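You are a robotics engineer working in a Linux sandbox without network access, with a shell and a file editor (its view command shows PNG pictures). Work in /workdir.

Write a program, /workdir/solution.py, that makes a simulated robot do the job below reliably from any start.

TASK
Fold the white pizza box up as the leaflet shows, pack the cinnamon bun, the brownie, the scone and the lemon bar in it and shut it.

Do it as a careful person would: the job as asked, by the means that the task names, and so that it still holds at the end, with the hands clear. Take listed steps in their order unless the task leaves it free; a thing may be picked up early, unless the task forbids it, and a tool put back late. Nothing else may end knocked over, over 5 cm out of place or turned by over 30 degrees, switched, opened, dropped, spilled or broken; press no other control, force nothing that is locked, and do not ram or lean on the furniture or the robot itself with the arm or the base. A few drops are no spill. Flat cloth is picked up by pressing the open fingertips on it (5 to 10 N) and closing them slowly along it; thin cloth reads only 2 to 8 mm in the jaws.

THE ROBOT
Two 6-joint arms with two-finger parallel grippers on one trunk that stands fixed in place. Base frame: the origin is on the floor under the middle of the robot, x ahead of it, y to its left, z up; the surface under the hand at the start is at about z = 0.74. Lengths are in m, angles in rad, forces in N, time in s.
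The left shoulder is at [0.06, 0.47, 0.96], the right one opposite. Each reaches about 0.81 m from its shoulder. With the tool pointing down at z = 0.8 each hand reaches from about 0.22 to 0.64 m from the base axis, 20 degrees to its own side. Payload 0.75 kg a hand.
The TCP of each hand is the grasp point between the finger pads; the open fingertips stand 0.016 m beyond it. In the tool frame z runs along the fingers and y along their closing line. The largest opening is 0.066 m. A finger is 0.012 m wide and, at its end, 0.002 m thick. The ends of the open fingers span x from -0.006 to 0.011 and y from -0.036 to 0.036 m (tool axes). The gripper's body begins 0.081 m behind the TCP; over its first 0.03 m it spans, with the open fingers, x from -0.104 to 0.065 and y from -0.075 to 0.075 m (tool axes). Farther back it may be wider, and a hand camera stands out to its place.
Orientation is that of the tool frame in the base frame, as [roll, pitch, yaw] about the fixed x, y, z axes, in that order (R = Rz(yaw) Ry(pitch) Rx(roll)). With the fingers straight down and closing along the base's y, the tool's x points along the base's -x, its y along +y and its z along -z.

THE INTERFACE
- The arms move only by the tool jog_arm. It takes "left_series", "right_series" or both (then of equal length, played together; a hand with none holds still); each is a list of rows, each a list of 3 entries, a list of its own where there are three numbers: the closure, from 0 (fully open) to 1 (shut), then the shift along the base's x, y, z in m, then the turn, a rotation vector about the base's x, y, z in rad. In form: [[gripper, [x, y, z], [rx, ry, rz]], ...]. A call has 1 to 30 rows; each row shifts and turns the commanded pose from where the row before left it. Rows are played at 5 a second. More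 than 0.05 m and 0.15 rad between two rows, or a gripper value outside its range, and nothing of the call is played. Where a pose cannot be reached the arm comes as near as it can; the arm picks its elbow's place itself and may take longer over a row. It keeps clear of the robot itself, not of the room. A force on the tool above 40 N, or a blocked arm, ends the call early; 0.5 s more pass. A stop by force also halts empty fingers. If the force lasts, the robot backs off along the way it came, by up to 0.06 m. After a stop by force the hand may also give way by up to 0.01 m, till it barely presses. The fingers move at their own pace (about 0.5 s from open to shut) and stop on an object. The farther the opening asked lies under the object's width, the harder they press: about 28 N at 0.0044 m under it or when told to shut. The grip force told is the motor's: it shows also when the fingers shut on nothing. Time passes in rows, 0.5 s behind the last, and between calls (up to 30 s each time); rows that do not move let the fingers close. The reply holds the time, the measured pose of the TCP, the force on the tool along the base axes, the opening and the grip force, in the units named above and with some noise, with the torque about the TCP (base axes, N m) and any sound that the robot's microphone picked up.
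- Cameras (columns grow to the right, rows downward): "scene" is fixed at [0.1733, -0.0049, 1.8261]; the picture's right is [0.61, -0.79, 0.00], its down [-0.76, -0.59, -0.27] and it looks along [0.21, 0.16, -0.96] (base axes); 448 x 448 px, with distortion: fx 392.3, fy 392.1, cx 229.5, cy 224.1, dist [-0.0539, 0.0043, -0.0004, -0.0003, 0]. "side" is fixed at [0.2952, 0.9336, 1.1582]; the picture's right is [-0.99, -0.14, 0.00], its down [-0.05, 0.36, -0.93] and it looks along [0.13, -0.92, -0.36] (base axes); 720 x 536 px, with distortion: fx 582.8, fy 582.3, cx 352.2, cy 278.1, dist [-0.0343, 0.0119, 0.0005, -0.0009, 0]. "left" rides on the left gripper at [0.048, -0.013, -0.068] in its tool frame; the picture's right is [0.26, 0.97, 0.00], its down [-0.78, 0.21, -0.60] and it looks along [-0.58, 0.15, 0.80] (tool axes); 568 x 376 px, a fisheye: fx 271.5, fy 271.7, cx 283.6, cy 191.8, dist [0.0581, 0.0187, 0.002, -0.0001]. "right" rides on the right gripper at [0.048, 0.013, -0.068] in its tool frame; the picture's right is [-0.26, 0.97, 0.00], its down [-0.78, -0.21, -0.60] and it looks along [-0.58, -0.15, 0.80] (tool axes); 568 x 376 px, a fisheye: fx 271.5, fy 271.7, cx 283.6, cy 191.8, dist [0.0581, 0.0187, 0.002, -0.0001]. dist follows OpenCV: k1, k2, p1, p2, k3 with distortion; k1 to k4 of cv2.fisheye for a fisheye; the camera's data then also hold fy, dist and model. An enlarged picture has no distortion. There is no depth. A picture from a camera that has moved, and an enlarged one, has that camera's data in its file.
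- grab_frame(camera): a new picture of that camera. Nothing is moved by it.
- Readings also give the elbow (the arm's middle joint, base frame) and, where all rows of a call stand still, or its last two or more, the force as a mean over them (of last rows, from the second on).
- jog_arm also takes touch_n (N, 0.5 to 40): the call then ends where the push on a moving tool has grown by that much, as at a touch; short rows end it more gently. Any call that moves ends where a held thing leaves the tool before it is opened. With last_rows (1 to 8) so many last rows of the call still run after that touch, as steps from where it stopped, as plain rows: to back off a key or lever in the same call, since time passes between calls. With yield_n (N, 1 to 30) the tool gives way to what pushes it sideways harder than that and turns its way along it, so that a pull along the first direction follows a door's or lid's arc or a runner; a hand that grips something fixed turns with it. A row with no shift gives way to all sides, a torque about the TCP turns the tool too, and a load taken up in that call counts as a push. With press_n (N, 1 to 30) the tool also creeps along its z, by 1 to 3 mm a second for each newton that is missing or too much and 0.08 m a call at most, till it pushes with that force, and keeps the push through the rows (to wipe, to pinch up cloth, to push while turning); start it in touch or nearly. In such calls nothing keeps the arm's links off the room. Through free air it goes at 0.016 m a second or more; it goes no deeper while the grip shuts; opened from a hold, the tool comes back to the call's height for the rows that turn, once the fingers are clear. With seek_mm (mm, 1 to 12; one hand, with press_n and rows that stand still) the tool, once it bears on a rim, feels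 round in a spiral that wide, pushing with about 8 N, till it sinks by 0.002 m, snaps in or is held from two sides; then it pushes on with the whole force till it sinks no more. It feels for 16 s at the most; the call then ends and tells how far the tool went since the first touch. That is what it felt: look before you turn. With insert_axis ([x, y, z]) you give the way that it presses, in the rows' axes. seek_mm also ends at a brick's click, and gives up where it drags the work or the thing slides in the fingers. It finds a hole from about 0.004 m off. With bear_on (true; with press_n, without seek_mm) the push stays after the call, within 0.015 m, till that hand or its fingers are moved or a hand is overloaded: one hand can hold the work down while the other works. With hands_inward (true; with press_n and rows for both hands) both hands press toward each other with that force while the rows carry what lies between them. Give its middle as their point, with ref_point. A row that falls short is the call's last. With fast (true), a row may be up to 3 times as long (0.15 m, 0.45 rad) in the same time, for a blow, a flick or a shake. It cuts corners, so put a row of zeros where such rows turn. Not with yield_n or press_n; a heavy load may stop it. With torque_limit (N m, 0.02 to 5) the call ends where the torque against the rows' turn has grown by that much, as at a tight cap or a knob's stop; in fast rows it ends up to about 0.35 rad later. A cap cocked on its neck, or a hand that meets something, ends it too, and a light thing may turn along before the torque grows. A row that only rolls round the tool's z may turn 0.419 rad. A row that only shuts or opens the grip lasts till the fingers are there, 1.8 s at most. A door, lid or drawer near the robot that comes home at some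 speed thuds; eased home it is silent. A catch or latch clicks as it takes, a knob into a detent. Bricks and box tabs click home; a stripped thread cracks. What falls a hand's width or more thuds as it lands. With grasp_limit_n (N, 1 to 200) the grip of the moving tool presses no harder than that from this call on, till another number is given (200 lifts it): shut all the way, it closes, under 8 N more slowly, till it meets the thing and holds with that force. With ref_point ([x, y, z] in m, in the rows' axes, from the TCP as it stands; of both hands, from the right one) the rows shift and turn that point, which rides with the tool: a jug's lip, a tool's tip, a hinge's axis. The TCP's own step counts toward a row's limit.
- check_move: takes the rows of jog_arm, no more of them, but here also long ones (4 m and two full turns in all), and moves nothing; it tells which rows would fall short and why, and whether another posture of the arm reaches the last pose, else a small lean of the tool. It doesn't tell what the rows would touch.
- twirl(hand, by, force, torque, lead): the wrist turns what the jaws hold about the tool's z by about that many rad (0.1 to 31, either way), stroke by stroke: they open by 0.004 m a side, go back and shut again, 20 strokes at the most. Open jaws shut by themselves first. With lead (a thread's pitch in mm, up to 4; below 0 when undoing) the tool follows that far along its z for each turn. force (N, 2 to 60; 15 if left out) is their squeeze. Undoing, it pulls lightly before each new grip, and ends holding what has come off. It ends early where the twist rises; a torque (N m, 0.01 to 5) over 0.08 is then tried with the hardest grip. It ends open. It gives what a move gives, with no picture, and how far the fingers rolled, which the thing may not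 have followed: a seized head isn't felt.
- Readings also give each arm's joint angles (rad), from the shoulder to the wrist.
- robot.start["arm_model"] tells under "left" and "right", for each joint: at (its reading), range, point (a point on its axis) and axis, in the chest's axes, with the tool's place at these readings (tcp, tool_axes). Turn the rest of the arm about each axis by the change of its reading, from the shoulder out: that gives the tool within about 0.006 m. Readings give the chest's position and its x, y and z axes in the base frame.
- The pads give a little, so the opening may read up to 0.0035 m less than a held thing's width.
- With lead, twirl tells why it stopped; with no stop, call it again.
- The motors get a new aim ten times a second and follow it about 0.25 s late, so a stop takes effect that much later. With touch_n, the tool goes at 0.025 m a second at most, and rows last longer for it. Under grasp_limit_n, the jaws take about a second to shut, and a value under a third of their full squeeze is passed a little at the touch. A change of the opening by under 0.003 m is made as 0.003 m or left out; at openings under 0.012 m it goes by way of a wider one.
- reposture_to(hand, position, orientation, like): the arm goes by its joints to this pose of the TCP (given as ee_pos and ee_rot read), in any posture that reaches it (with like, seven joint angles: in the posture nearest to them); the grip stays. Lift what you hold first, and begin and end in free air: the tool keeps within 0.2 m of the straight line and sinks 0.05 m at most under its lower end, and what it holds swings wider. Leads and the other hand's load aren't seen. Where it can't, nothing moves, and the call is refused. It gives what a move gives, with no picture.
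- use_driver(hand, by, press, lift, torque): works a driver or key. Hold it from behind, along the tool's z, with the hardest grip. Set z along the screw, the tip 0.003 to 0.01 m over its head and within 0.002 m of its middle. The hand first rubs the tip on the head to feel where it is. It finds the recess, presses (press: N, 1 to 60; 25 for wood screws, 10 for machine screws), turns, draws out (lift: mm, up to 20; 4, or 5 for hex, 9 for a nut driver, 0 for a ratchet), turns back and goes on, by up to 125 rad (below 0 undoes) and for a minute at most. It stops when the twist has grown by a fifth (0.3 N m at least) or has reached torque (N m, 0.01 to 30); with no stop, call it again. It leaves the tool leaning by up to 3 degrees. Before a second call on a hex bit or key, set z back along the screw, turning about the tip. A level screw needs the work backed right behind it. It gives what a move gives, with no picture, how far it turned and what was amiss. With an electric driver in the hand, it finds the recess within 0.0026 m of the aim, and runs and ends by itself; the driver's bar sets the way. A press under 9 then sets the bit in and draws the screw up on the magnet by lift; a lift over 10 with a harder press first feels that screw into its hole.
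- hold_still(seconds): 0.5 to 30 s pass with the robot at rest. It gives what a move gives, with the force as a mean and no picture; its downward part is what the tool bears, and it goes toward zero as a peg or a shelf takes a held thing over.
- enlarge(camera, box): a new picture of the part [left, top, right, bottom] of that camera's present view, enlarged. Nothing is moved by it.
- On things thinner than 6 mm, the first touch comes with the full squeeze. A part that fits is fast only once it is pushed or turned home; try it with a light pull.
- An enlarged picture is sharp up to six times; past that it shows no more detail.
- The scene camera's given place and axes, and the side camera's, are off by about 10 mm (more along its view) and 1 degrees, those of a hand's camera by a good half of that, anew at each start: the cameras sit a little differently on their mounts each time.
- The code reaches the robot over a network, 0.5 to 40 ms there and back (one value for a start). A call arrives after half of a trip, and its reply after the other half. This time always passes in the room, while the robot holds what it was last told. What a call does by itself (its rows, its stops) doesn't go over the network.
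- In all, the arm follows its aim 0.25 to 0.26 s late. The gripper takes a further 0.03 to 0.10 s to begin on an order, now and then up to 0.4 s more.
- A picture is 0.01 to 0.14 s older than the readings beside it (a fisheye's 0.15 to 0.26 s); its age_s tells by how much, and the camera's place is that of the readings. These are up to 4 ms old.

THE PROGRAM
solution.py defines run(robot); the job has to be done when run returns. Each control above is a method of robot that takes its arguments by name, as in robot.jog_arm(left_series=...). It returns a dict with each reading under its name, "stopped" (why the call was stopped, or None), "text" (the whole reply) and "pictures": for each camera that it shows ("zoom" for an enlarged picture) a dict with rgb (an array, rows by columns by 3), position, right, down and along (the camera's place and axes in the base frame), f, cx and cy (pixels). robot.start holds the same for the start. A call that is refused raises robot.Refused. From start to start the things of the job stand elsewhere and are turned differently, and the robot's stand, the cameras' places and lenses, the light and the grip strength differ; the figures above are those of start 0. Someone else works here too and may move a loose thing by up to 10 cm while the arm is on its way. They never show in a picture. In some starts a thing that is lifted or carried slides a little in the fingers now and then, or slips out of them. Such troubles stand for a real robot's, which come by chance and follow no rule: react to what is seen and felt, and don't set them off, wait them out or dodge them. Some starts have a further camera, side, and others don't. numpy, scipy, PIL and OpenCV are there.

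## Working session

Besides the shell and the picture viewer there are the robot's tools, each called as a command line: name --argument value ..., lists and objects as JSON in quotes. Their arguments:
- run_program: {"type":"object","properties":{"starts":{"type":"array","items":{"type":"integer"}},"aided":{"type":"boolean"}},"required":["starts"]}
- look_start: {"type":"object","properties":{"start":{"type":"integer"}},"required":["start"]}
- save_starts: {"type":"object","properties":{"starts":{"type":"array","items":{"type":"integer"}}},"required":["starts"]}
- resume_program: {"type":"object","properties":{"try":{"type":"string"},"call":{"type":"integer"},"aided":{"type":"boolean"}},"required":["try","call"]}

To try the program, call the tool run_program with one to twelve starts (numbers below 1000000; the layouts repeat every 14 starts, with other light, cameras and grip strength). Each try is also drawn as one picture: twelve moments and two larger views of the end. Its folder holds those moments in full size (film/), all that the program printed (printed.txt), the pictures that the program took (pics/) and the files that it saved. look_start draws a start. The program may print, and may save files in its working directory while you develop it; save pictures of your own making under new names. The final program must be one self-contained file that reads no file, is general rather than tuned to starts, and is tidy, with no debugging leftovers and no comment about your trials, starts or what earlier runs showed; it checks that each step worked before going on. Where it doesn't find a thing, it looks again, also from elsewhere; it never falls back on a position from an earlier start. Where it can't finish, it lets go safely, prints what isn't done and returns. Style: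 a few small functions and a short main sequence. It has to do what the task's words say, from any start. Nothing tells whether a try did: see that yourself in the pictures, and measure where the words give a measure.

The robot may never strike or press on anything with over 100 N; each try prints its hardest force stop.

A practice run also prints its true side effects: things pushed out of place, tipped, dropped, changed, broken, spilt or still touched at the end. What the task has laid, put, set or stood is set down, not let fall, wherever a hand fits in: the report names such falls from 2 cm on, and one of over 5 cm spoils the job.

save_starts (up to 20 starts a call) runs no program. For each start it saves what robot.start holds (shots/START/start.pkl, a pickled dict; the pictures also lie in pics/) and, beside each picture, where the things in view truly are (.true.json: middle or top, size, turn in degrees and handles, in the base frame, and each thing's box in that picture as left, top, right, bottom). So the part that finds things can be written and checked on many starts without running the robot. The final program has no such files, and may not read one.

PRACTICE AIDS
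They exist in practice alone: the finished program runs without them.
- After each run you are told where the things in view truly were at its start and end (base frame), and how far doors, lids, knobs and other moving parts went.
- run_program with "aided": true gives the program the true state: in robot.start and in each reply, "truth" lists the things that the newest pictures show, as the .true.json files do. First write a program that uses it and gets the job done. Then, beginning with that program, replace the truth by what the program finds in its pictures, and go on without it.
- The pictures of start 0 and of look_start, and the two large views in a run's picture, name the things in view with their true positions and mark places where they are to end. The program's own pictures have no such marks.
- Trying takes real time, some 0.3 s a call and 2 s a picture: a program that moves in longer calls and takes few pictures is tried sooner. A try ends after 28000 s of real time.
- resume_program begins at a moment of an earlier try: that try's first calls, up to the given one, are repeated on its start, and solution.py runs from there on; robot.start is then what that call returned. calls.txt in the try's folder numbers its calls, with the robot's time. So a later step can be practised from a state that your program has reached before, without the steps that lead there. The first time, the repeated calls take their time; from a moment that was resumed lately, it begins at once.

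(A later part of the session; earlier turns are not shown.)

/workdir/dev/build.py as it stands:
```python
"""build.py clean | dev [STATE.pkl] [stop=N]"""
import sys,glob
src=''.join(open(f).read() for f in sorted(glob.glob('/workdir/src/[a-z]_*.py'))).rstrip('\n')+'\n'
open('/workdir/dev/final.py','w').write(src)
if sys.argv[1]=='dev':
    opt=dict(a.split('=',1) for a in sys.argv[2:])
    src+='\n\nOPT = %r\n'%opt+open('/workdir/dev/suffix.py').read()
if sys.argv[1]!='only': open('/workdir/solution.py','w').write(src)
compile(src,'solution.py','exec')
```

```bash
cd /workdir; python3 dev/build.py clean; md5sum solution.py; grep -h -E '^SQ|!!|>>' $(ls -d runs/083_*)/trace.txt | cut -c1-150
```

```text
3c6e3e1dbc444a5ac9900c61d2ced922  solution.py
SQ cinnamon bun limit 4 ask 56.0 -> 55.8 0.1N then 55.8 0.1N 1.7s
SQ cinnamon bun limit 4 ask 52.5 -> 52.8 0.0N then 52.8 0.0N 1.3s
  >> stopped in row 4 (left hand): the held thing left the tool; the commanded pose is now the measured one
SQ cinnamon bun limit 4 ask 49.0 -> 49.1 0.7N then 49.1 0.2N 3.7s
  >> stopped in row 4 (left hand): the held thing left the tool; the commanded pose is now the measured one
SQ cinnamon bun limit 4 ask 45.5 -> 45.1 2.4N then 45.1 2.3N 4.1s
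SQ cinnamon bun limit 1 ask 0.0 -> 43.8 3.2N then 43.7 3.2N 4.0s
SQ cinnamon bun limit 1 ask 0.0 -> 50.3 0.8N then 50.3 0.7N 3.7s
SQ cinnamon bun limit 2 ask 0.0 -> 44.0 3.0N then 44.0 3.4N 4.3s
SQ cinnamon bun limit 2 ask 0.0 -> 45.8 2.0N then 45.8 2.0N 3.5s
SQ cinnamon bun limit 3 ask 0.0 -> 45.7 2.6N then 45.7 1.8N 4.0s
SQ cinnamon bun limit 3 ask 0.0 -> 45.6 2.3N then 45.6 2.6N 3.7s
SQ cinnamon bun limit 3 ask 0.0 -> 42.4 4.2N then 42.4 4.1N 4.4s
SQ cinnamon bun limit 4 ask 50.0 -> 51.2 0.1N then 51.2 0.1N 2.5s
SQ cinnamon bun limit 4 ask 50.0 -> 51.4 0.0N then 51.4 0.0N 2.5s
  >> stopped in row 5 (left hand): the held thing left the tool; the commanded pose is now the measured one
SQ cinnamon bun limit 4 ask 48.0 -> 48.5 1.3N then 48.2 0.4N 4.4s
  >> stopped in row 4 (left hand): the held thing left the tool; the commanded pose is now the measured one
SQ cinnamon bun limit 4 ask 48.0 -> 47.8 0.5N then 47.8 0.9N 4.7s
SQ cinnamon bun limit 2 ask 0.0 -> 42.1 4.1N then 42.0 4.0N 4.5s
SQ cinnamon bun limit 3 ask 0.0 -> 42.0 3.6N then 42.0 3.2N 1.3s
SQ cinnamon bun limit 4 ask 0.0 -> 42.0 3.5N then 42.0 3.9N 1.3s
SQ cinnamon bun limit 1 ask 0.0 -> 47.9 1.1N then 48.0 1.0N 3.5s
  >> stopped in row 5 (left hand): the held thing left the tool; the commanded pose is now the measured one
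SQ cinnamon bun limit 3 ask 48.0 -> 47.8 0.7N then 47.8 0.6N 4.6s
SQ lemon bar limit 4 ask 40.0 -> 40.9 0.1N then 40.9 0.0N 2.1s
  >> stopped in row 4 (left hand): the held thing left the tool; the commanded pose is now the measured one
SQ lemon bar limit 4 ask 36.5 -> 34.7 25.3N then 34.7 25.4N 3.9s
SQ lemon bar limit 4 ask 33.0 -> 36.6 5.9N then 36.6 6.0N 1.4s
SQ lemon bar limit 4 ask 29.5 -> 36.6 5.4N then 36.6 6.2N 1.3s
SQ lemon bar limit 1 ask 0.0 -> 37.4 1.9N then 37.4 1.8N 3.5s
SQ lemon bar limit 1 ask 0.0 -> 37.3 2.3N then 37.3 2.8N 3.6s
SQ lemon bar limit 2 ask 0.0 -> 37.0 3.4N then 37.0 3.4N 3.5s
SQ lemon bar limit 2 ask 0.0 -> 37.0 4.0N then 37.0 4.0N 3.6s
SQ lemon bar limit 3 ask 0.0 -> 37.0 4.3N then 37.0 4.1N 3.7s
SQ lemon bar limit 3 ask 0.0 -> 37.0 4.2N then 37.0 4.5N 3.7s
SQ lemon bar limit 3 ask 0.0 -> 37.0 3.6N then 37.0 3.4N 3.5s
SQ lemon bar limit 4 ask 34.0 -> 37.3 2.7N then 37.3 3.1N 2.9s
SQ lemon bar limit 4 ask 34.0 -> 36.6 5.7N then 36.6 5.6N 3.1s
SQ lemon bar limit 4 ask 32.0 -> 36.8 4.4N then 36.8 4.6N 3.2s
SQ lemon bar limit 4 ask 32.0 -> 37.0 4.2N then 37.0 4.4N 2.9s
SQ lemon bar limit 2 ask 0.0 -> 37.4 1.6N then 37.4 1.4N 3.5s
SQ lemon bar limit 3 ask 0.0 -> 37.4 1.7N then 37.4 2.3N 1.3s
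SQ lemon bar limit 4 ask 0.0 -> 36.6 5.8N then 36.6 5.2N 1.9s
SQ lemon bar limit 1 ask 0.0 -> 37.4 2.2N then 37.4 2.0N 3.6s
SQ lemon bar limit 3 ask 32.0 -> 37.0 3.7N then 37.0 4.2N 3.1s
SQ brownie limit 4 ask 50.0 -> 49.9 0.1N then 49.9 0.0N 2.1s
  >> stopped in row 4 (left hand): the held thing left the tool; the commanded pose is now the measured one
SQ brownie limit 4 ask 46.5 -> 46.1 0.7N then 46.1 1.0N 3.2s
SQ brownie limit 4 ask 43.0 -> 44.3 2.3N then 44.4 0.9N 2.1s
SQ brownie limit 4 ask 39.5 -> 43.8 1.9N then 43.8 2.0N 6.1s
SQ brownie limit 1 ask 0.0 -> 43.0 2.8N then 43.0 2.1N 4.1s
SQ brownie limit 1 ask 0.0 -> 43.6 1.8N then 43.6 2.0N 4.1s
SQ brownie limit 2 ask 0.0 -> 41.5 2.6N then 41.5 3.2N 4.1s
SQ brownie limit 2 ask 0.0 -> 41.3 3.5N then 41.3 3.1N 4.2s
SQ brownie limit 3 ask 0.0 -> 41.8 3.5N then 41.6 3.4N 4.1s
SQ brownie limit 3 ask 0.0 -> 41.5 3.5N then 41.5 3.3N 3.7s
SQ brownie limit 3 ask 0.0 -> 42.2 2.8N then 42.2 2.3N 4.2s
  >> stopped in row 4 (left hand): the held thing left the tool; the commanded pose is now the measured one
SQ brownie limit 4 ask 44.0 -> 44.5 0.3N then 43.8 0.5N 5.6s
SQ brownie limit 4 ask 44.0 -> 43.9 0.4N then 43.8 0.8N 3.0s
  >> stopped in row 5 (left hand): the held thing left the tool; the commanded pose is now the measured one
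SQ brownie limit 4 ask 42.0 -> 41.9 1.1N then 41.9 1.9N 5.2s
  >> stopped in row 7 (left hand): the held thing left the tool; the commanded pose is now the measured one
SQ brownie limit 4 ask 42.0 -> 42.0 1.0N then 42.0 1.4N 5.5s
SQ brownie limit 2 ask 0.0 -> 39.0 3.6N then 39.0 3.7N 3.7s
SQ brownie limit 3 ask 0.0 -> 39.0 3.6N then 39.0 3.3N 1.3s
SQ brownie limit 4 ask 0.0 -> 39.0 3.9N then 39.0 4.0N 1.3s
SQ brownie limit 1 ask 0.0 -> 43.6 1.2N then 43.6 1.5N 4.3s
  >> stopped in row 5 (left hand): the held thing left the tool; the commanded pose is now the measured one
SQ brownie limit 3 ask 42.0 -> 40.6 2.7N then 40.6 2.5N 5.1s
SQ scone limit 4 ask 51.0 -> 52.6 0.1N then 52.6 0.0N 2.1s
SQ scone limit 4 ask 47.5 -> 47.5 0.8N then 47.4 0.3N 1.7s
  >> stopped in row 4 (left hand): the held thing left the tool; the commanded pose is now the measured one
SQ scone limit 4 ask 44.0 -> 44.3 1.2N then 44.2 1.1N 4.3s
SQ scone limit 4 ask 40.5 -> 41.4 3.5N then 41.3 3.4N 1.7s
SQ scone limit 1 ask 0.0 -> 45.2 0.8N then 45.2 0.7N 4.0s
SQ scone limit 1 ask 0.0 -> 44.4 1.2N then 44.4 0.4N 4.1s
SQ scone limit 2 ask 0.0 -> 41.2 3.0N then 41.2 3.1N 4.2s
SQ scone limit 2 ask 0.0 -> 39.4 3.4N then 39.8 4.4N 4.5s
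SQ scone limit 3 ask 0.0 -> 40.6 3.1N then 40.6 3.8N 4.3s
SQ scone limit 3 ask 0.0 -> 41.0 2.8N then 41.0 3.2N 4.2s
SQ scone limit 3 ask 0.0 -> 40.1 3.9N then 40.1 3.9N 4.1s
  >> stopped in row 5 (left hand): the held thing left the tool; the commanded pose is now the measured one
SQ scone limit 4 ask 45.0 -> 43.3 1.2N then 43.3 2.0N 5.1s
SQ scone limit 4 ask 45.0 -> 46.2 0.3N then 45.4 0.7N 3.3s
  >> stopped in row 7 (left hand): the held thing left the tool; the commanded pose is now the measured one
SQ scone limit 4 ask 43.0 -> 43.3 1.4N then 43.2 1.0N 5.2s
  >> stopped in row 5 (left hand): the held thing left the tool; the commanded pose is now the measured one
SQ scone limit 4 ask 43.0 -> 43.1 1.3N then 43.0 0.8N 5.8s
SQ scone limit 2 ask 0.0 -> 42.7 1.2N then 42.7 1.6N 3.8s
SQ scone limit 3 ask 0.0 -> 38.5 4.0N then 38.6 5.0N 1.8s
SQ scone limit 4 ask 0.0 -> 38.6 4.4N then 38.6 4.6N 1.4s
SQ scone limit 1 ask 0.0 -> 39.6 3.3N then 39.6 3.6N 3.7s
  >> stopped in row 6 (left hand): the held thing left the tool; the commanded pose is now the measured one
SQ scone limit 3 ask 43.0 -> 43.0 1.4N then 43.0 1.5N 5.5s
  !! Failed('the scone is not in the fingers')
  !! Failed('the scone is not to be seen')
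  !! Failed('the scone is not to be seen')
  !! Failed('the scone is not to be seen')
  !! Failed('the scone is not to be seen')
```

```bash
cd /workdir && md5sum solution.py && cat src/g_end.py
```

```text
3c6e3e1dbc444a5ac9900c61d2ced922  solution.py
# ---------------------------------------------------------------- packing

def packed_before(bot, pastry):
    return [bot.box.world([*other.spot, 20]) for other in PASTRIES[:PASTRIES.index(pastry)]]


def views_of(bot, areas):
    """The scene camera's view of each area (centre, half width), and then the left hand's view of the first."""
    for centre, half in areas:
        yield bot.scene_view(np.r_[centre[:2], TABLE], 2 * half + 120), centre, half
    centre, half = areas[0]
    over = np.r_[centre[:2], TABLE + 170]
    facing = yawed(bearing(over - bot.left.shoulder) + 90)
    bot.swing(left=Aim(over + 45 * facing @ Y, facing @ leaning(0, -28, Y - X), FULL_OPENING))
    view, _ = bot.hand_view('left')
    bot.step_aside('left')
    yield view, centre, half


def locate(bot, pastry, *areas):
    """The pastry's foot and yaw, from the first view in which it shows."""
    packed = packed_before(bot, pastry)
    for view, centre, half in views_of(bot, areas):
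        score, foot, _ = find_pastry(view, pastry, centre, half, BOARD, taken=packed)
        if score > pastry.sure:
            on_board = np.abs(bot.board.local(foot)[:2]).max() < BOARD_HALF
            return find_pastry(view, pastry, foot, 20, BOARD if on_board else CARD, 1, packed)[1:]
    raise Failed(f'the {pastry.name} is not to be seen')


def neighbours(bot, pastry, foot):
    """The other pastries that may stand in the fingers' way."""
    view = bot.scene_view(foot, 260)
    found = [find_pastry(view, other, foot, 70, BOARD) for other in PASTRIES[PASTRIES.index(pastry) + 1:]]
    return packed_before(bot, pastry) + [other for score, other, _ in found if score > 0.45]


def choose_hold(bot, pastry, foot, yaw):
    """The hand's axes over the pastry, its axes in the box's frame over the pastry's spot, and the width held."""
    def drawback(hold):
        twist, width = hold
        tips = foot + np.outer((-1, 1), yawed(facing + twist) @ X) * (width / 2 + 8)
        room = [np.abs(np.abs(bot.box.local(tips)[:, :2]).max(1) - 77)]
        room += [norm((tips - other)[:, :2], axis=1) - 27 for other in others]
        return width + abs(twist) / 10 - 10 * min(np.min(room), 7)

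    others = neighbours(bot, pastry, foot)
    facing = bearing(foot - bot.left.shoulder) + 90
    twists = wrap(np.array([90, 0]) + yaw - facing, 180) if pastry.period else (0, -25, 25, -50, 50)
    for twist, width in sorted(zip(twists, [pastry.width] + [pastry.length] * 4), key=drawback):
        for lean in (15, 20, 25, 30, 35):
            here, there = (yawed(angle) @ leaning(0, -lean) for angle in (facing + twist, 90 * (width > pastry.width)))
            if bot.left.reaches(Aim(foot - 6 * yawed(facing) @ Y, here), bot.aim(np.r_[pastry.spot, 0] + 6 * X, there)):
                return here, there, width
    raise Failed(f'the {pastry.name} is out of reach')


def check_grip(bot, pastry, width):
    if abs(bot.left.opening + 4 - width) > 12:
        raise Failed(f'the {pastry.name} is not in the fingers')


def take(bot, pastry, foot, axes, width):
    """Centre the fingers on the pastry by the hand's camera and close them lightly. Tells where they are."""
    def over(height):
        return Aim(foot + height * Z, axes, min(width + 18, FULL_OPENING))

    bot.swing(left=over(80))
    bot.go(left=[over(50), over(36)])
    score, seen, _ = find_pastry(bot.hand_view('left')[0], pastry, foot, 25, foot[2] - TABLE, 1)
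    onward, across, _ = (seen - foot) @ axes
    if score < 0.35 or abs(onward) > 15 or abs(across) > 12:
        raise Failed(f'the {pastry.name} is not under the hand')
    foot = foot + across * axes[:, 1]
    bot.go(left=[over(36), over(25), over(9)])
    if bot.left.lag()[2] > 9:
        raise Failed(f'the fingers do not get down beside the {pastry.name}')
    grip = Aim(foot + 9 * Z, axes)
    bot.go(grip=4, left=[grip] * 8)
    check_grip(bot, pastry, width)
    return grip


def carry(bot, pastry, grip, axes, width):
    """Take the pastry to its spot and set it down there; if that fails, set it back where it was."""
    def over(height, opening=0):
        return bot.aim((*pastry.spot, CARD + height), axes, opening)

    try:
        bot.go(150, carrying=True, left=[grip.moved(63 * Z), over(82)])
        check_grip(bot, pastry, width)
        seen_freely = bot.box
        if bot.follow() < 20:
            bot.box = seen_freely
        bot.go(100, carrying=True, left=[over(82), over(30)])
        bot.go(40, carrying=True, left=over(11))
    except Failed:
        if bot.left.opening > width / 2:
            bot.rise('left')
            bot.go(80, left=[grip.moved(63 * Z), grip.moved(2 * Z)])
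        raise
    bot.go(left=[over(11, width + 7)] * 3 + [over(82, width + 7)])


def pack(bot, pastry):
    bot.look({'back': (0, 70)})
    leave_at(bot, PACKING_PLACE)
    between = (bot.box.pose + bot.board.pose) / 2
    foot, yaw = locate(bot, pastry, (bot.board.pose, 110), (bot.box.pose, 50), (between, 330))
    axes, axes_in_box, width = choose_hold(bot, pastry, foot, yaw)
    carry(bot, pastry, take(bot, pastry, foot, axes, width), axes_in_box, width)
    bot.step_aside('left')
    bot.look()
    foot, _ = locate(bot, pastry, (bot.box.pose, 50))
    return np.abs(bot.box.local(foot)[:2] - pastry.spot).max() < 15


# ---------------------------------------------------------------- shutting

def on_lid(bot, sweep, push=0, along=75, off=0):
    return behind_lid(bot.box, sweep, along, off, push)


def on_rim(bot, y, z, lean, force=(0, 0)):
    """The left fingertips abreast, on or over the front wall."""
    return bot.aim((0, y, z), leaning(0, -lean, -X), 50, force=(0, *force))


def lower_lid(bot):
    """The left hand holds the front wall down while the right one swings the lid over, till the flap is at the wall."""
    lid, rim = partial(on_lid, bot), partial(on_rim, bot)
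    start = bot.angle('back') + 0.7 * bot.angle('lid')
    bot.swing(left=rim(75, 90, 45), right=lid(start, 0, 200, 35))
    bot.confirm()
    bot.go(grip=200, left=[rim(75, 57, 45), rim(75, 53, 45, (0, -6))], right=lid(start, 0, 128, 25))
    up = [lid(sweep, 0, 128) for sweep in np.linspace(start, max(start, 85), 4)]
    bot.go(120, right=up + [lid(95, 0, 100), lid(103, 1, 80), lid(110, 1), lid(120, 2)])
    bot.go(40, right=[lid(sweep, 2.5) for sweep in (128, 136, 144, 150)])
    bot.go(left=[rim(78, 60, 45), rim(120, 65, 40), rim(122, 88, 18)])
    bot.go(40, right=lid(157, 2.5))
    bot.follow(back=90, lid=67, flap=min(bot.angle('flap'), 60))


def tuck_flap(bot):
    """The left hand bends the flap in behind the front wall, and the right one pushes the lid down after it."""
    def edge(flap, push=0, off=0):
        _, y, z = bot.box.altered(flap=flap).on('flap', [0, -325.8, 0])
        return rim(y + 5 + off, z + np.interp(flap, (15, 50), (2, -13)), 18, (-push, 0))

    lid, rim = partial(on_lid, bot), partial(on_rim, bot)
    start = min(bot.angle('flap'), 60)
    bot.go(60, left=[edge(start, 0, 14), edge(start), edge((start + 70) / 2)])
    bot.go(30, left=[edge(70, 1), edge(85, 3), edge(100, 4.5)], right=[lid(157, push) for push in (3, 3.5, 4)])
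    bot.wait(1)
    bot.follow(flap=98)
    bot.go(25, left=rim(73, 54, 20, (-4.5, 0)), right=lid(159, 4))
    bot.wait(1)
    bot.go(15, left=rim(74, 54, 24, (-4.5, 0)), right=[lid(164, 8), lid(170, 10)])
    bot.wait(1)
    bot.go(60, left=[rim(95, 62, 26), rim(92, 100, 35)], right=lid(170, 5))
    bot.follow(lid=83, flap=85)


def press_lid(bot):
    """Press the lid's front home and take the hands off."""
    lid, rim = partial(on_lid, bot), partial(on_rim, bot)
    bot.go(60, left=[rim(60, 95, 40), rim(60, 70, 40, (0, -2)), rim(60, 53, 40, (0, -7))],
           right=[lid(170, 5), lid(170, 5), lid(177, 2)])
    bot.wait(5)
    bot.go(right=[bot.right.aim.moved(0), bot.right.aim.moved([0, -40, 80])])
    bot.wait(3)
    bot.go(left=[rim(60, 62, 40), rim(110, 120, 32)])
    bot.step_aside(*HANDS)


def shut(bot):
    leave_at(bot, SHUTTING_PLACE)
    lower_lid(bot)
    tuck_flap(bot)
    press_lid(bot)
    bot.look({'lid': (45, 100), 'back': (40, 93), 'flap': (0, 90)}, 30, back=87, lid=93)
    return bot.angle('lid') + bot.angle('back') > 168


def push_box_back(bot, distance):
    """Push the shut box by its front wall."""
    way = ((20, 90), (20, 20), (-distance, 20), (20 - distance, 25))
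    over, *along = (poke(bot.left, bot.box.world([0, 84 + y, z])) for y, z in way)
    bot.swing(left=over)
    bot.go(50, left=along)
    bot.rise('left', height=110)
    bot.step_aside('left')
    bot.box.pose = np.r_[bot.box.world(-distance * Y)[:2], bot.box.pose[2]]
    bot.look(slack=30)


def return_board(bot):
    """If the board was pushed away, push the shut box off its place and the board back."""
    def astray():
        bot.board = find_board(bot.scene_view(), (bot.board.pose + bot.board_home.pose) / 2)
        return (bot.board_home.pose - bot.board.pose) * [1, 1, 0]

    def clear_after(distance):
        corners = bot.board_home.local(bot.box.world(85 * SQUARE - distance * Y))
        return np.abs(corners[:, :2]).max(1).min() > BOARD_HALF

    if not bot.board_home or norm(astray()) < 30:
        return True
    distance = next(filter(clear_after, range(0, 200, 10)), 0)
    if distance:
        push_box_back(bot, distance)
    push_board(bot, bot.left, board_pushing(bot, astray(), 30))
    bot.step_aside('left')
    return norm(astray()) < 30


# ---------------------------------------------------------------- the job

def withdraw(bot, arm):
    """Set the tray down, open the fingers a little, draw the hand back and take it out of the view."""
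    if arm is bot.left and bot.box.tip:
        bot.go(left=tipping(bot, 0))
    loose = replace(arm.aim.moved(0), opening=max(arm.aim.opening, min(arm.opening + 14, FULL_OPENING)))
    bot.go(**{arm.name: [loose, loose, loose.moved(-60 * loose.axes[:, 2])]})
    bot.rise(arm.name, height=130)
    bot.step_aside(arm.name)


def let_go(bot):
    for arm in (bot.right, bot.left):
        for _ in range(3):
            with suppress(Failed, bot.robot.Refused):
                withdraw(bot, arm)
                break


def place_blank(bot):
    """Slide the blank to where both hands reach it best, and feel the table's height there."""
    survey(bot)
    if not make_room(bot):
        return False
    slide(bot, FLAT_PLACE.goal(bot))
    slide_to(bot, FLAT_PLACE, 6)
    return norm((bot.box.pose - FLAT_PLACE.goal(bot)) * (1, 1, 2)) < 35


JOB = [('find the blank', find_blank),
       ('slide the blank into reach', place_blank),
       ('calibrate the arms', calibrate),
       ('place the blank', place_blank),
       *[(f'fold the {named("side", side)} wall', fold_side, side) for side in (NEAR, FAR)],
       *[(f'fold the {named("ear", side, end)}', fold_ear, side, end) for end in (BACK, FRONT) for side in (FAR, NEAR)],
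       ('raise the front wall', raise_front),
       ('roll the front wall over', roll_front),
       ('raise the back wall', raise_back),
       *[(f'turn the {named("wing", side)} in', twist_wing, side) for side in (FAR, NEAR)],
       ('turn the flap in', twist_flap),
       *[(f'crease the {named("wing", side)}', crease_wing, side) for side in (FAR, NEAR)],
       ('stand the lid up', stand_lid),
       *[(f'pack the {pastry.name}', pack, pastry) for pastry in PASTRIES],
       ('shut the lid', shut),
       ('put the board back', return_board)]


def succeeds(bot, what, step, *arguments):
    """Try a step till its own check says that it has worked, five times at most."""
    for _ in range(5):
        try:
            if step(bot, *arguments):
                return True
            print(f'Could not {what} yet.')
        except (Failed, bot.robot.Refused) as trouble:
            print(f'Could not {what}: {trouble}.')
            let_go(bot)
            bot.follow()
    return False


def run(robot):
    bot = Bot(robot)
    for done, job in enumerate(JOB):
        if not succeeds(bot, *job):
            let_go(bot)
            print('Not done:', '; '.join(what for what, *_ in JOB[done:]))
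            return
    print('The box is folded, packed and shut.')
```

```bash
cd /workdir && cat src/e_bot.py && cat dev/suffix.py
```

```text
# ---------------------------------------------------------------- finding things and calibrating

SHOTS = {  # fingertips in the blank's frame, lean towards X and Y, direction of the closing line
    'left': [((60, 150, 100), 10, -15, -60), ((50, 260, 120), 15, -10, -30), ((0, 320, 140), 0, 0, 0),
             ((0, 190, 100), 0, -10, 0), ((-20, 120, 90), -10, -30, 0), ((-60, 250, 110), -10, -10, 35),
             ((-70, 140, 100), 12, 0, 90), ((-60, 130, 110), 0, -27, 90), ((-30, 110, 110), 0, -20, 140),
             ((0, 80, 100), 0, -40, 180)],
    'right': [((70, -20, 100), -7, 10, 0), ((0, 40, 110), 0, 15, 0), ((-70, -20, 100), 7, 0, 0),
              ((0, -150, 100), 0, 15, 0), ((20, -200, 110), 30, 0, -20), ((0, -150, 120), 0, 45, 0),
              ((-50, -40, 120), 0, 40, 90), ((-70, -220, 110), 0, 15, 90), ((-20, -230, 110), -25, 0, 130),
              ((0, -260, 110), 0, 0, 170)]}


class Bot(Arms):
    """The arms, the scene camera and what is known of the box and of what stands around it."""

    def __init__(self, robot):
        super().__init__(robot)
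        self.scene = View(robot.start['pictures']['scene'])
        self.box = Box([400, -50, 0])
        self.board = self.board_home = self.on_table = self.map = None

    def aim(self, *arguments, **more):
        return aim(self.box, *arguments, **more)

    def scene_view(self, centre=None, size=0):
        """A picture of the scene camera: all of it, or enlarged to about this size around a point."""
        if centre is None:
            picture = self.call('grab_frame', camera='scene')['pictures']['scene']
        else:
            limits = np.array(self.scene.rgb.shape[1::-1])
            half = np.minimum(size / 2 * self.scene.lens['f'] / norm(centre - self.scene.eye), limits / 2)
            middle = np.clip(self.scene.project(centre), half, limits - half)
            frame = np.r_[middle - half, middle + half].astype(int).tolist()
            picture = self.call('enlarge', camera='scene', box=frame)['pictures']['zoom']
        view = View(picture)
        view.eye, view.axes = self.scene.eye, self.scene.axes
        for ball in self.left.housings() + self.right.housings():
            view.leave_out(*ball)
        return view

    def hand_view(self, hand):
        """A picture of a hand's camera, with its corrected place, and the place that was given."""
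        self.wait(0.5)
        view, arm = View(self.call('grab_frame', camera=hand)['pictures'][hand]), self.arms[hand]
        given = arm.joints, view.eye, view.axes
        view.eye, view.axes = arm.camera(*given)
        return view, given

    def look(self, ranges={}, slack=20, **expected):
        """Measure the box anew, and the creases that have a range given. Tells how far it had moved."""
        before = self.box = self.box.altered(**expected)
        corners = before.world([before.on('flap', -329 * Y), before.on('inner', 190 * Y), 90 * Y, -90 * Y])
        middle, size = (corners.min(0) + corners.max(0)) / 2, norm(np.ptp(corners, axis=0)) / 2 + 170
        for search in (False, True):
            if search:
                self.box = search_box(self.scene_view(), before, 180, before.pose[2] + np.arange(-60, 61, 5))
            view = self.scene_view(middle + [*(self.box.pose - before.pose)[:2], 0], size + 110)
            plan = Plan(view, self.box.world([0, before.local(middle)[1], 0]), size, 1.2)
            self.box = fit_box(plan, self.box, ranges, slack)
            if plan.mismatch(self.box) < (0.33 if search else 0.25):
                return norm((self.box.pose - before.pose) * (1, 1, 2))
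        self.box = before
        raise Failed('the box does not look as it should')

    def follow(self, **expected):
        """A look in the middle of a step. Where the hands hide too much of the box, the last measure stands."""
        try:
            return self.look(**expected)
        except Failed:
            return 0

    def confirm(self):
        """A last look, with the hands about to touch the box."""
        if self.look() > 20:
            raise Failed('the box has been moved')

    def angle(self, crease):
        return self.box.angle[crease]


def find_blank(bot):
    """Clear the view, find the flat blank and correct the scene camera's height and tilt by it."""
    for hand, arm in bot.arms.items():
        bot.reposture(hand, arm.aside())
    bot.box = search_box(bot.scene_view(), Box([400, -50, 0]), 300, range(-180, 180, 5))
    middle = bot.box.world([0, -70, 0])
    view = bot.scene_view(middle, 620)
    bot.box = fit_box(Plan(view, middle, 310, 1.5), bot.box, {})
    if not view.align(bot.box, (6, 3, 2)):
        return False
    bot.scene.eye, bot.scene.axes, bot.on_table = view.eye, view.axes, bot.box.world(BORDER)
    return True


def place_camera(view, box):
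    """Correct a hand camera's place by the flat blank: roughly by its area, then by its border."""
    seen = fit_box(Plan(view, box.world([0, -70, 0]), 380, 4), box, {}, 70)
    spin = yawed(box.pose[2] - seen.pose[2])
    view.eye, view.axes = box.world([0, 0, 0]) + spin @ (view.eye - seen.world([0, 0, 0])), spin @ view.axes
    return view.align(box, (50, 25, 12, 6, 3, 2))


def fit_arms(bot, shots):
    """Fit the arms' errors, and the scene camera's place along the table, to the hand cameras' pictures."""
    spread = np.r_[25, 25, 0.02, np.tile(np.repeat([0.1, 0.1, 10, 0.02, 8, 0.015], 3), 2)]
    origin = bot.box.world([0, 0, 0])

    def misfit(scaled):
        values = scaled * spread
        bot.left.errors, bot.right.errors = values[3:].reshape(2, -1)
        spin, rows = turn(values[2] * Z), [scaled]
        for arm, given, view in shots:
            eye, axes = arm.camera(*given)
            twist = turn_vector(spin @ view.axes @ axes.T)
            shift = origin + spin @ (view.eye - origin) + [*values[:2], 0] - eye
            rows += [shift + np.cross(twist, 90 * axes[:, 2]), 100 * twist]
        return np.concatenate(rows)

    best = np.zeros(len(spread))
    for _ in range(5):
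        best = least_squares(misfit, best, loss='soft_l1', max_nfev=15).x
        residuals = norm(misfit(best)[len(spread):].reshape(-1, 6), axis=1)
        if residuals.max() < 1.5:
            break
        del shots[residuals.argmax()]
    x, y, spin = (best * spread)[:3]
    bot.scene.eye = origin + turn(spin * Z) @ (bot.scene.eye - origin) + [x, y, 0]
    bot.scene.axes = turn(spin * Z) @ bot.scene.axes
    bot.box.pose += [x, y, np.degrees(spin)]
    bot.on_table += [x, y, 0]
    if bot.board_home:
        bot.board_home.pose[:2] += x, y
    return residuals.max()


def calibrate(bot):
    """Look at the flat blank from many poses of each hand, to learn where the fingertips truly are."""
    bot.step_aside(*HANDS)
    bot.look()
    shots = []
    for hand, arm in bot.arms.items():
        for point, lean_x, lean_y, closing in SHOTS[hand]:
            goal = bot.aim(point, leaning(lean_x, lean_y, yawed(closing) @ X), FULL_OPENING)
            if arm.reaches(goal):
                bot.swing(**{hand: goal})
                view, given = bot.hand_view(hand)
                if place_camera(view, bot.box):
                    shots.append((arm, given, view))
        bot.step_aside(hand)
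        if sum(shot[0] is arm for shot in shots) < 5:
            return False
    return bot.look() < 2.5 and fit_arms(bot, shots) < 1.5


def find_pastries(bot, view):
    """The middle of the pastries. Look closely where the view seems to show one, till most of them are seen there."""
    for first in PASTRIES[2:] + PASTRIES[:2]:
        centre = find_pastry(view, first, [450, 50], 500, BOARD, 2.5)[1]
        close = bot.scene_view(centre, 440)
        found = [find_pastry(close, pastry, centre, 150, BOARD) for pastry in PASTRIES]
        feet = [foot for score, foot, _ in found if score > 0.6]
        if len(feet) >= 3:
            return np.mean(feet, 0)
    raise Failed('the pastries are not to be seen')


def distance_from(mask):
    """How far each pixel lies outside the mask; negative inside."""
    return cv2.distanceTransform(1 - mask, cv2.DIST_L2, 5) - cv2.distanceTransform(mask, cv2.DIST_L2, 5)


def survey(bot):
    """Map how far each spot is from the things on the table, and how far inside the area that they have lain on."""
    bot.step_aside(*HANDS)
    bot.look()
    plan = Plan(bot.scene_view(), [450, 0, TABLE], 700, 4)
    bot.board = find_board(plan.view, find_pastries(bot, plan.view))
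    board = bot.board.world(BOARD_HALF * SQUARE)
    bot.on_table = np.r_[bot.on_table, board]
    taken = ((plan.card > 0.3) | (plan.take(plan.view.warmth) < -0.9)) & (plan.points[..., 0] > 250)
    taken &= cv2.dilate(plan.draw(bot.box), patch(7)) == 0
    taken = cv2.morphologyEx(taken.astype('u1'), cv2.MORPH_OPEN, patch(5))
    cv2.fillConvexPoly(taken, plan.project(board).round().astype('i4'), 1)
    lain_on = plan.project(np.r_[bot.on_table, [[550, 0, TABLE]]])
    table = cv2.fillConvexPoly(np.zeros_like(taken), cv2.convexHull(lain_on.round().astype('i4')), 1)
    bot.map = plan, distance_from(taken) * plan.step, -distance_from(table) * plan.step


import pickle, time, traceback, sys
np.set_printoptions(linewidth=220, suppress=True, precision=1)
_D = dict(calls=0, n=0, truth=[], clock=0, job='', pic=None, log=None)
_NAMES = {'right side': 'near side', 'left side': 'far side', 'right front ear': 'near front ear', 'right back ear': 'near back ear',
          'left front ear': 'far front ear', 'left back ear': 'far back ear', 'front wall': 'front', 'wall top': 'rim', 'inner wall': 'inner',
          'back wall': 'back', 'lid': 'lid', 'right lid wing': 'near wing', 'left lid wing': 'far wing', 'lid flap': 'flap'}
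def _short(n): return ''.join(w[0] for w in n.split()).upper() if ' ' in n else n
def log(*a):
    if _D['log'] is None: _D['log'] = open('trace.txt', 'w')
    print(*a, file=_D['log'], flush=True)
class _P(pickle.Pickler):
    def persistent_id(s, o): return o.__name__ if isinstance(o, type) and globals().get(o.__name__) is o and o.__module__ == __name__ else None
class _U(pickle.Unpickler):
    def persistent_load(s, n): return globals()[n]
def _dump(o, name):
    with open(name, 'wb') as f: _P(f).dump(o)
_read = Arm.read
def _myread(s, reply):
    _read(s, reply); s.load = np.r_[reply[s.name + '_contact_force'], 1000 * np.array(reply[s.name + '_torque'])]
Arm.read = _myread
_call = Arms.call
def _mycall(s, control, **k):
    r = _call(s, control, **k); _D['calls'] += 1; _D['clock'] = r.get('clock', _D['clock'])
    f = sys._getframe(1)
    while f.f_code.co_name in ('play', 'go', 'swing', 'wait', 'rise', 'step_aside', 'scene_view', 'hand_view', 'go_on', '<listcomp>'): f = f.f_back
    where = '%s:%d' % (f.f_code.co_name, f.f_lineno)
    if control in ('grab_frame', 'enlarge'):
        _D['truth'] = r.get('truth') or []; _D['n'] += 1
        p = _D['pic'] = r['pictures']['zoom' if control == 'enlarge' else k['camera']]
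        log('  pic', _D['n'], 'call', _D['calls'], k['camera'], where)
        _dump(dict(p=p, truth=_D['truth'], q={h: a.joints for h, a in s.arms.items()}, box=s.box, scene=(s.scene.eye, s.scene.axes)), 'p%03d.pkl' % _D['n'])
    else:
        B = yawed(s.box.pose[2]).T
        with open('log.pkl', 'ab') as out: pickle.dump(dict(call=_D['calls'], where=where, control=control, moved=[h for h in HANDS if h + '_series' in k], stopped=r['stopped'], clock=r['clock'],
            **{h: dict(q=a.joints, cmd=tuple(a.commanded), load=a.load, wanted=a.wanted, sent=a.sent, heading=a.heading, force=a.aim.force, errors=a.errors.copy()) for h, a in s.arms.items()}), out)
        hs = [h for h in HANDS if control == 'hold_still' or h + '_series' in k or k.get('hand') == h]
        log('c%d %.0fs %s' % (_D['calls'], r['clock'], where), *['| %s e%s F%s o%.1f' % (h[0], (B @ s.arms[h].lag()).round().astype(int), (-B @ s.arms[h].load[:3]).round().astype(int), s.arms[h].opening) for h in hs])
    for l in r['text'].split('\n'):
        if l and not l.startswith(('clock', 'left_', 'right_', 'chest', 'left joints', 'right joints', 'stops so far', 'taken')) and 'of its own' not in l: log('  >>', l[:170])
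    return r
Arms.call = _mycall
def _true():
    T = {t['name']: t for t in _D['truth']}; B = T.get('white pizza box')
    return T, (None if B is None else np.array([1000 * B['centre'][0], 1000 * B['centre'][1], wrap(B['yaw'] - 180)])), {_NAMES[n[16:]]: t['now'] for n, t in T.items() if n[16:] in _NAMES}
_fit = fit_box
def fit_box(plan, box, ranges, *a, **k):
    t = time.process_time(); out = _fit(plan, box, ranges, *a, **k); T, pose, ang = _true()
    im = np.clip(plan.take(plan.view.rgb)[..., ::-1], 0, 255).astype('u1').copy()
    for name, (R, sh) in out.frames().items():
        P = out.world(np.c_[PANELS[name][3], np.full(len(PANELS[name][3]), 1.5)] @ R.T + sh)
        cv2.polylines(im, [np.round(16 * plan.project(P)).astype('i4')], True, (0, 0, 255), 1, cv2.LINE_AA, 4)
    cv2.imwrite('z%03d.png' % _D['n'], np.ascontiguousarray(im.transpose(1, 0, 2)[::-1, ::-1]))
    log('  L%d' % _D['n'], out.pose, 'moved', out.pose - box.pose, 'mis %.2f' % plan.mismatch(out), '' if pose is None else 'err %s' % (out.pose - pose), 'tip %.0f' % out.tip if out.tip else '',
        *['%s=%.0f/%s' % (_short(n), out.angle[n], '%.0f' % ang[n] if n in ang else '?') for n in PANELS if n in ranges or (n in ang and abs(ang[n] - out.angle[n]) > 5)], '%.1fs' % (time.process_time() - t))
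    return out
_align = View.align
def _myalign(s, box, reaches):
    e, A = s.eye, s.axes; ok = _align(s, box, reaches); log('  align', ok, np.array(getattr(s, 'quality', 0)), s.eye - e, np.degrees(turn_vector(s.axes @ A.T))); return ok
View.align = _myalign
_fit_arms = fit_arms
def fit_arms(bot, shots):
    before = bot.box.pose.copy(); r = _fit_arms(bot, shots); log('  fit_arms %.2f' % r, len(shots), 'gauge', bot.box.pose - before)
    for h, a in bot.arms.items(): log('   ', h, a.errors * np.repeat([1000, 1000, 1, 1000, 1, 1000], 3))
    _dump([(a.name, g, v.eye, v.axes) for a, g, v in shots], 'shots.pkl')
    return r
_find = find_pastry
def find_pastry(view, pastry, *a, **k):
    r = _find(view, pastry, *a, **k); t = _true()[0].get(pastry.name)
    log('  food', pastry.name, '%.2f' % r[0], r[1], r[2], *([] if t is None else ['err', r[1][:2] - 1000 * np.array(t['centre'][:2]), 'yaw', t['yaw'], 'tilt', t['tilt']])); return r
_succeeds = succeeds
def succeeds(bot, what, step, *arguments):
    k = [j[0] for j in JOB].index(what)
    if k < _D.get('first', 0): return True
    if k >= int(OPT.get('stop', 99)): raise StopIteration
    _dump(({n: v for n, v in vars(bot).items() if n != 'robot'}, k, _D['calls'], _D['n']), 'job%02d.state' % k)
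    log('JOB', k, what, 'call', _D['calls'], '%.0fs' % _D['clock'])
    def traced(*a):
        try: ok = step(*a)
        except Exception as e:
            log('  !!', repr(e)); raise
        if not ok: log('  !! not yet')
        return ok
    return _succeeds(bot, what, traced, *arguments)
_Bot, _run = Bot, run
def run(robot):
    if 'state' in OPT:
        state, _D['first'], _D['calls'], _D['n'] = _U(open(OPT['state'], 'rb')).load()
        def init(s, robot): vars(s).update(state, robot=robot)
        Bot.__init__ = init
    try: _run(robot)
    except StopIteration: print('stopped as asked')
    except Exception: print(traceback.format_exc()[-1500:])
if 'hand' in OPT:
    _views = views_of
    def views_of(bot, areas):
        for k, v in enumerate(_views(bot, areas)):
            if k == len(areas): yield v
if 'open' in OPT:
    _refold = refold_back_ears
    def refold_back_ears(bot):
        if not _D.get('opened'):
            _D['opened'] = 1; drag_to(bot, LID_PLACE)
            for side, to in ((FAR, -30), (NEAR, -10)):
                at = lambda a, z: at_ear(bot.box, side, BACK, (0, 5), 42 * sin(a) + 6 * cos(a), 42 * cos(a) - 6 * sin(a), z, 0, 0)
                bot.swing(right=at(115, 80)); bot.go(50, right=[at(115, 15)] + [at(a, 15) for a in np.linspace(100, to, 8)]); bot.wait(3)
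                bot.go(50, right=[at(30, 15), at(70, 15), at(70, 80)])
            bot.step_aside('right'); log('OPENED')
        _refold(bot)
_read2 = Arm.read
def _myread2(s, reply):
    _read2(s, reply); s.gf = reply[s.name + '_grip_force']
Arm.read = _myread2
if 'squeeze' in OPT:
    def take(bot, pastry, foot, axes, width):
        over = lambda h, o=min(width + 18, FULL_OPENING): Aim(foot + h * Z, axes, o)
        bot.swing(left=over(80)); bot.go(left=[over(50), over(36)])
        score, seen, _ = find_pastry(bot.hand_view('left')[0], pastry, foot, 25, foot[2] - TABLE, 1)
        foot = foot + ((seen - foot) @ axes)[1] * axes[:, 1]
        bot.go(left=[over(36), over(25), over(9)])
        def close(limit, o, n=4):
            t = _D['clock']; bot.go(grip=limit, left=[over(9, o)] * n); a = (bot.left.opening, bot.left.gf); t = _D['clock'] - t; bot.wait(1)
            log('SQ', pastry.name, 'limit', limit, 'ask %.1f' % o, '-> %.1f %.1fN' % a, 'then %.1f %.1fN' % (bot.left.opening, bot.left.gf), '%.1fs' % t)
        def opened(): bot.go(left=[over(9)] * 3)
        for under in (-2, 1.5, 5, 8.5): close(4, width - under)
        for limit in (1, 1, 2, 2, 3, 3, 3):
            opened(); close(limit, 0, 8)
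        for under in (4, 4, 6, 6):
            opened(); close(4, width - under, 6)
        opened(); close(2, 0, 8); close(3, 0); close(4, 0)
        opened(); close(1, 0, 8)
        opened(); close(3, width - 6, 6)
        return over(9, width - 6)
```

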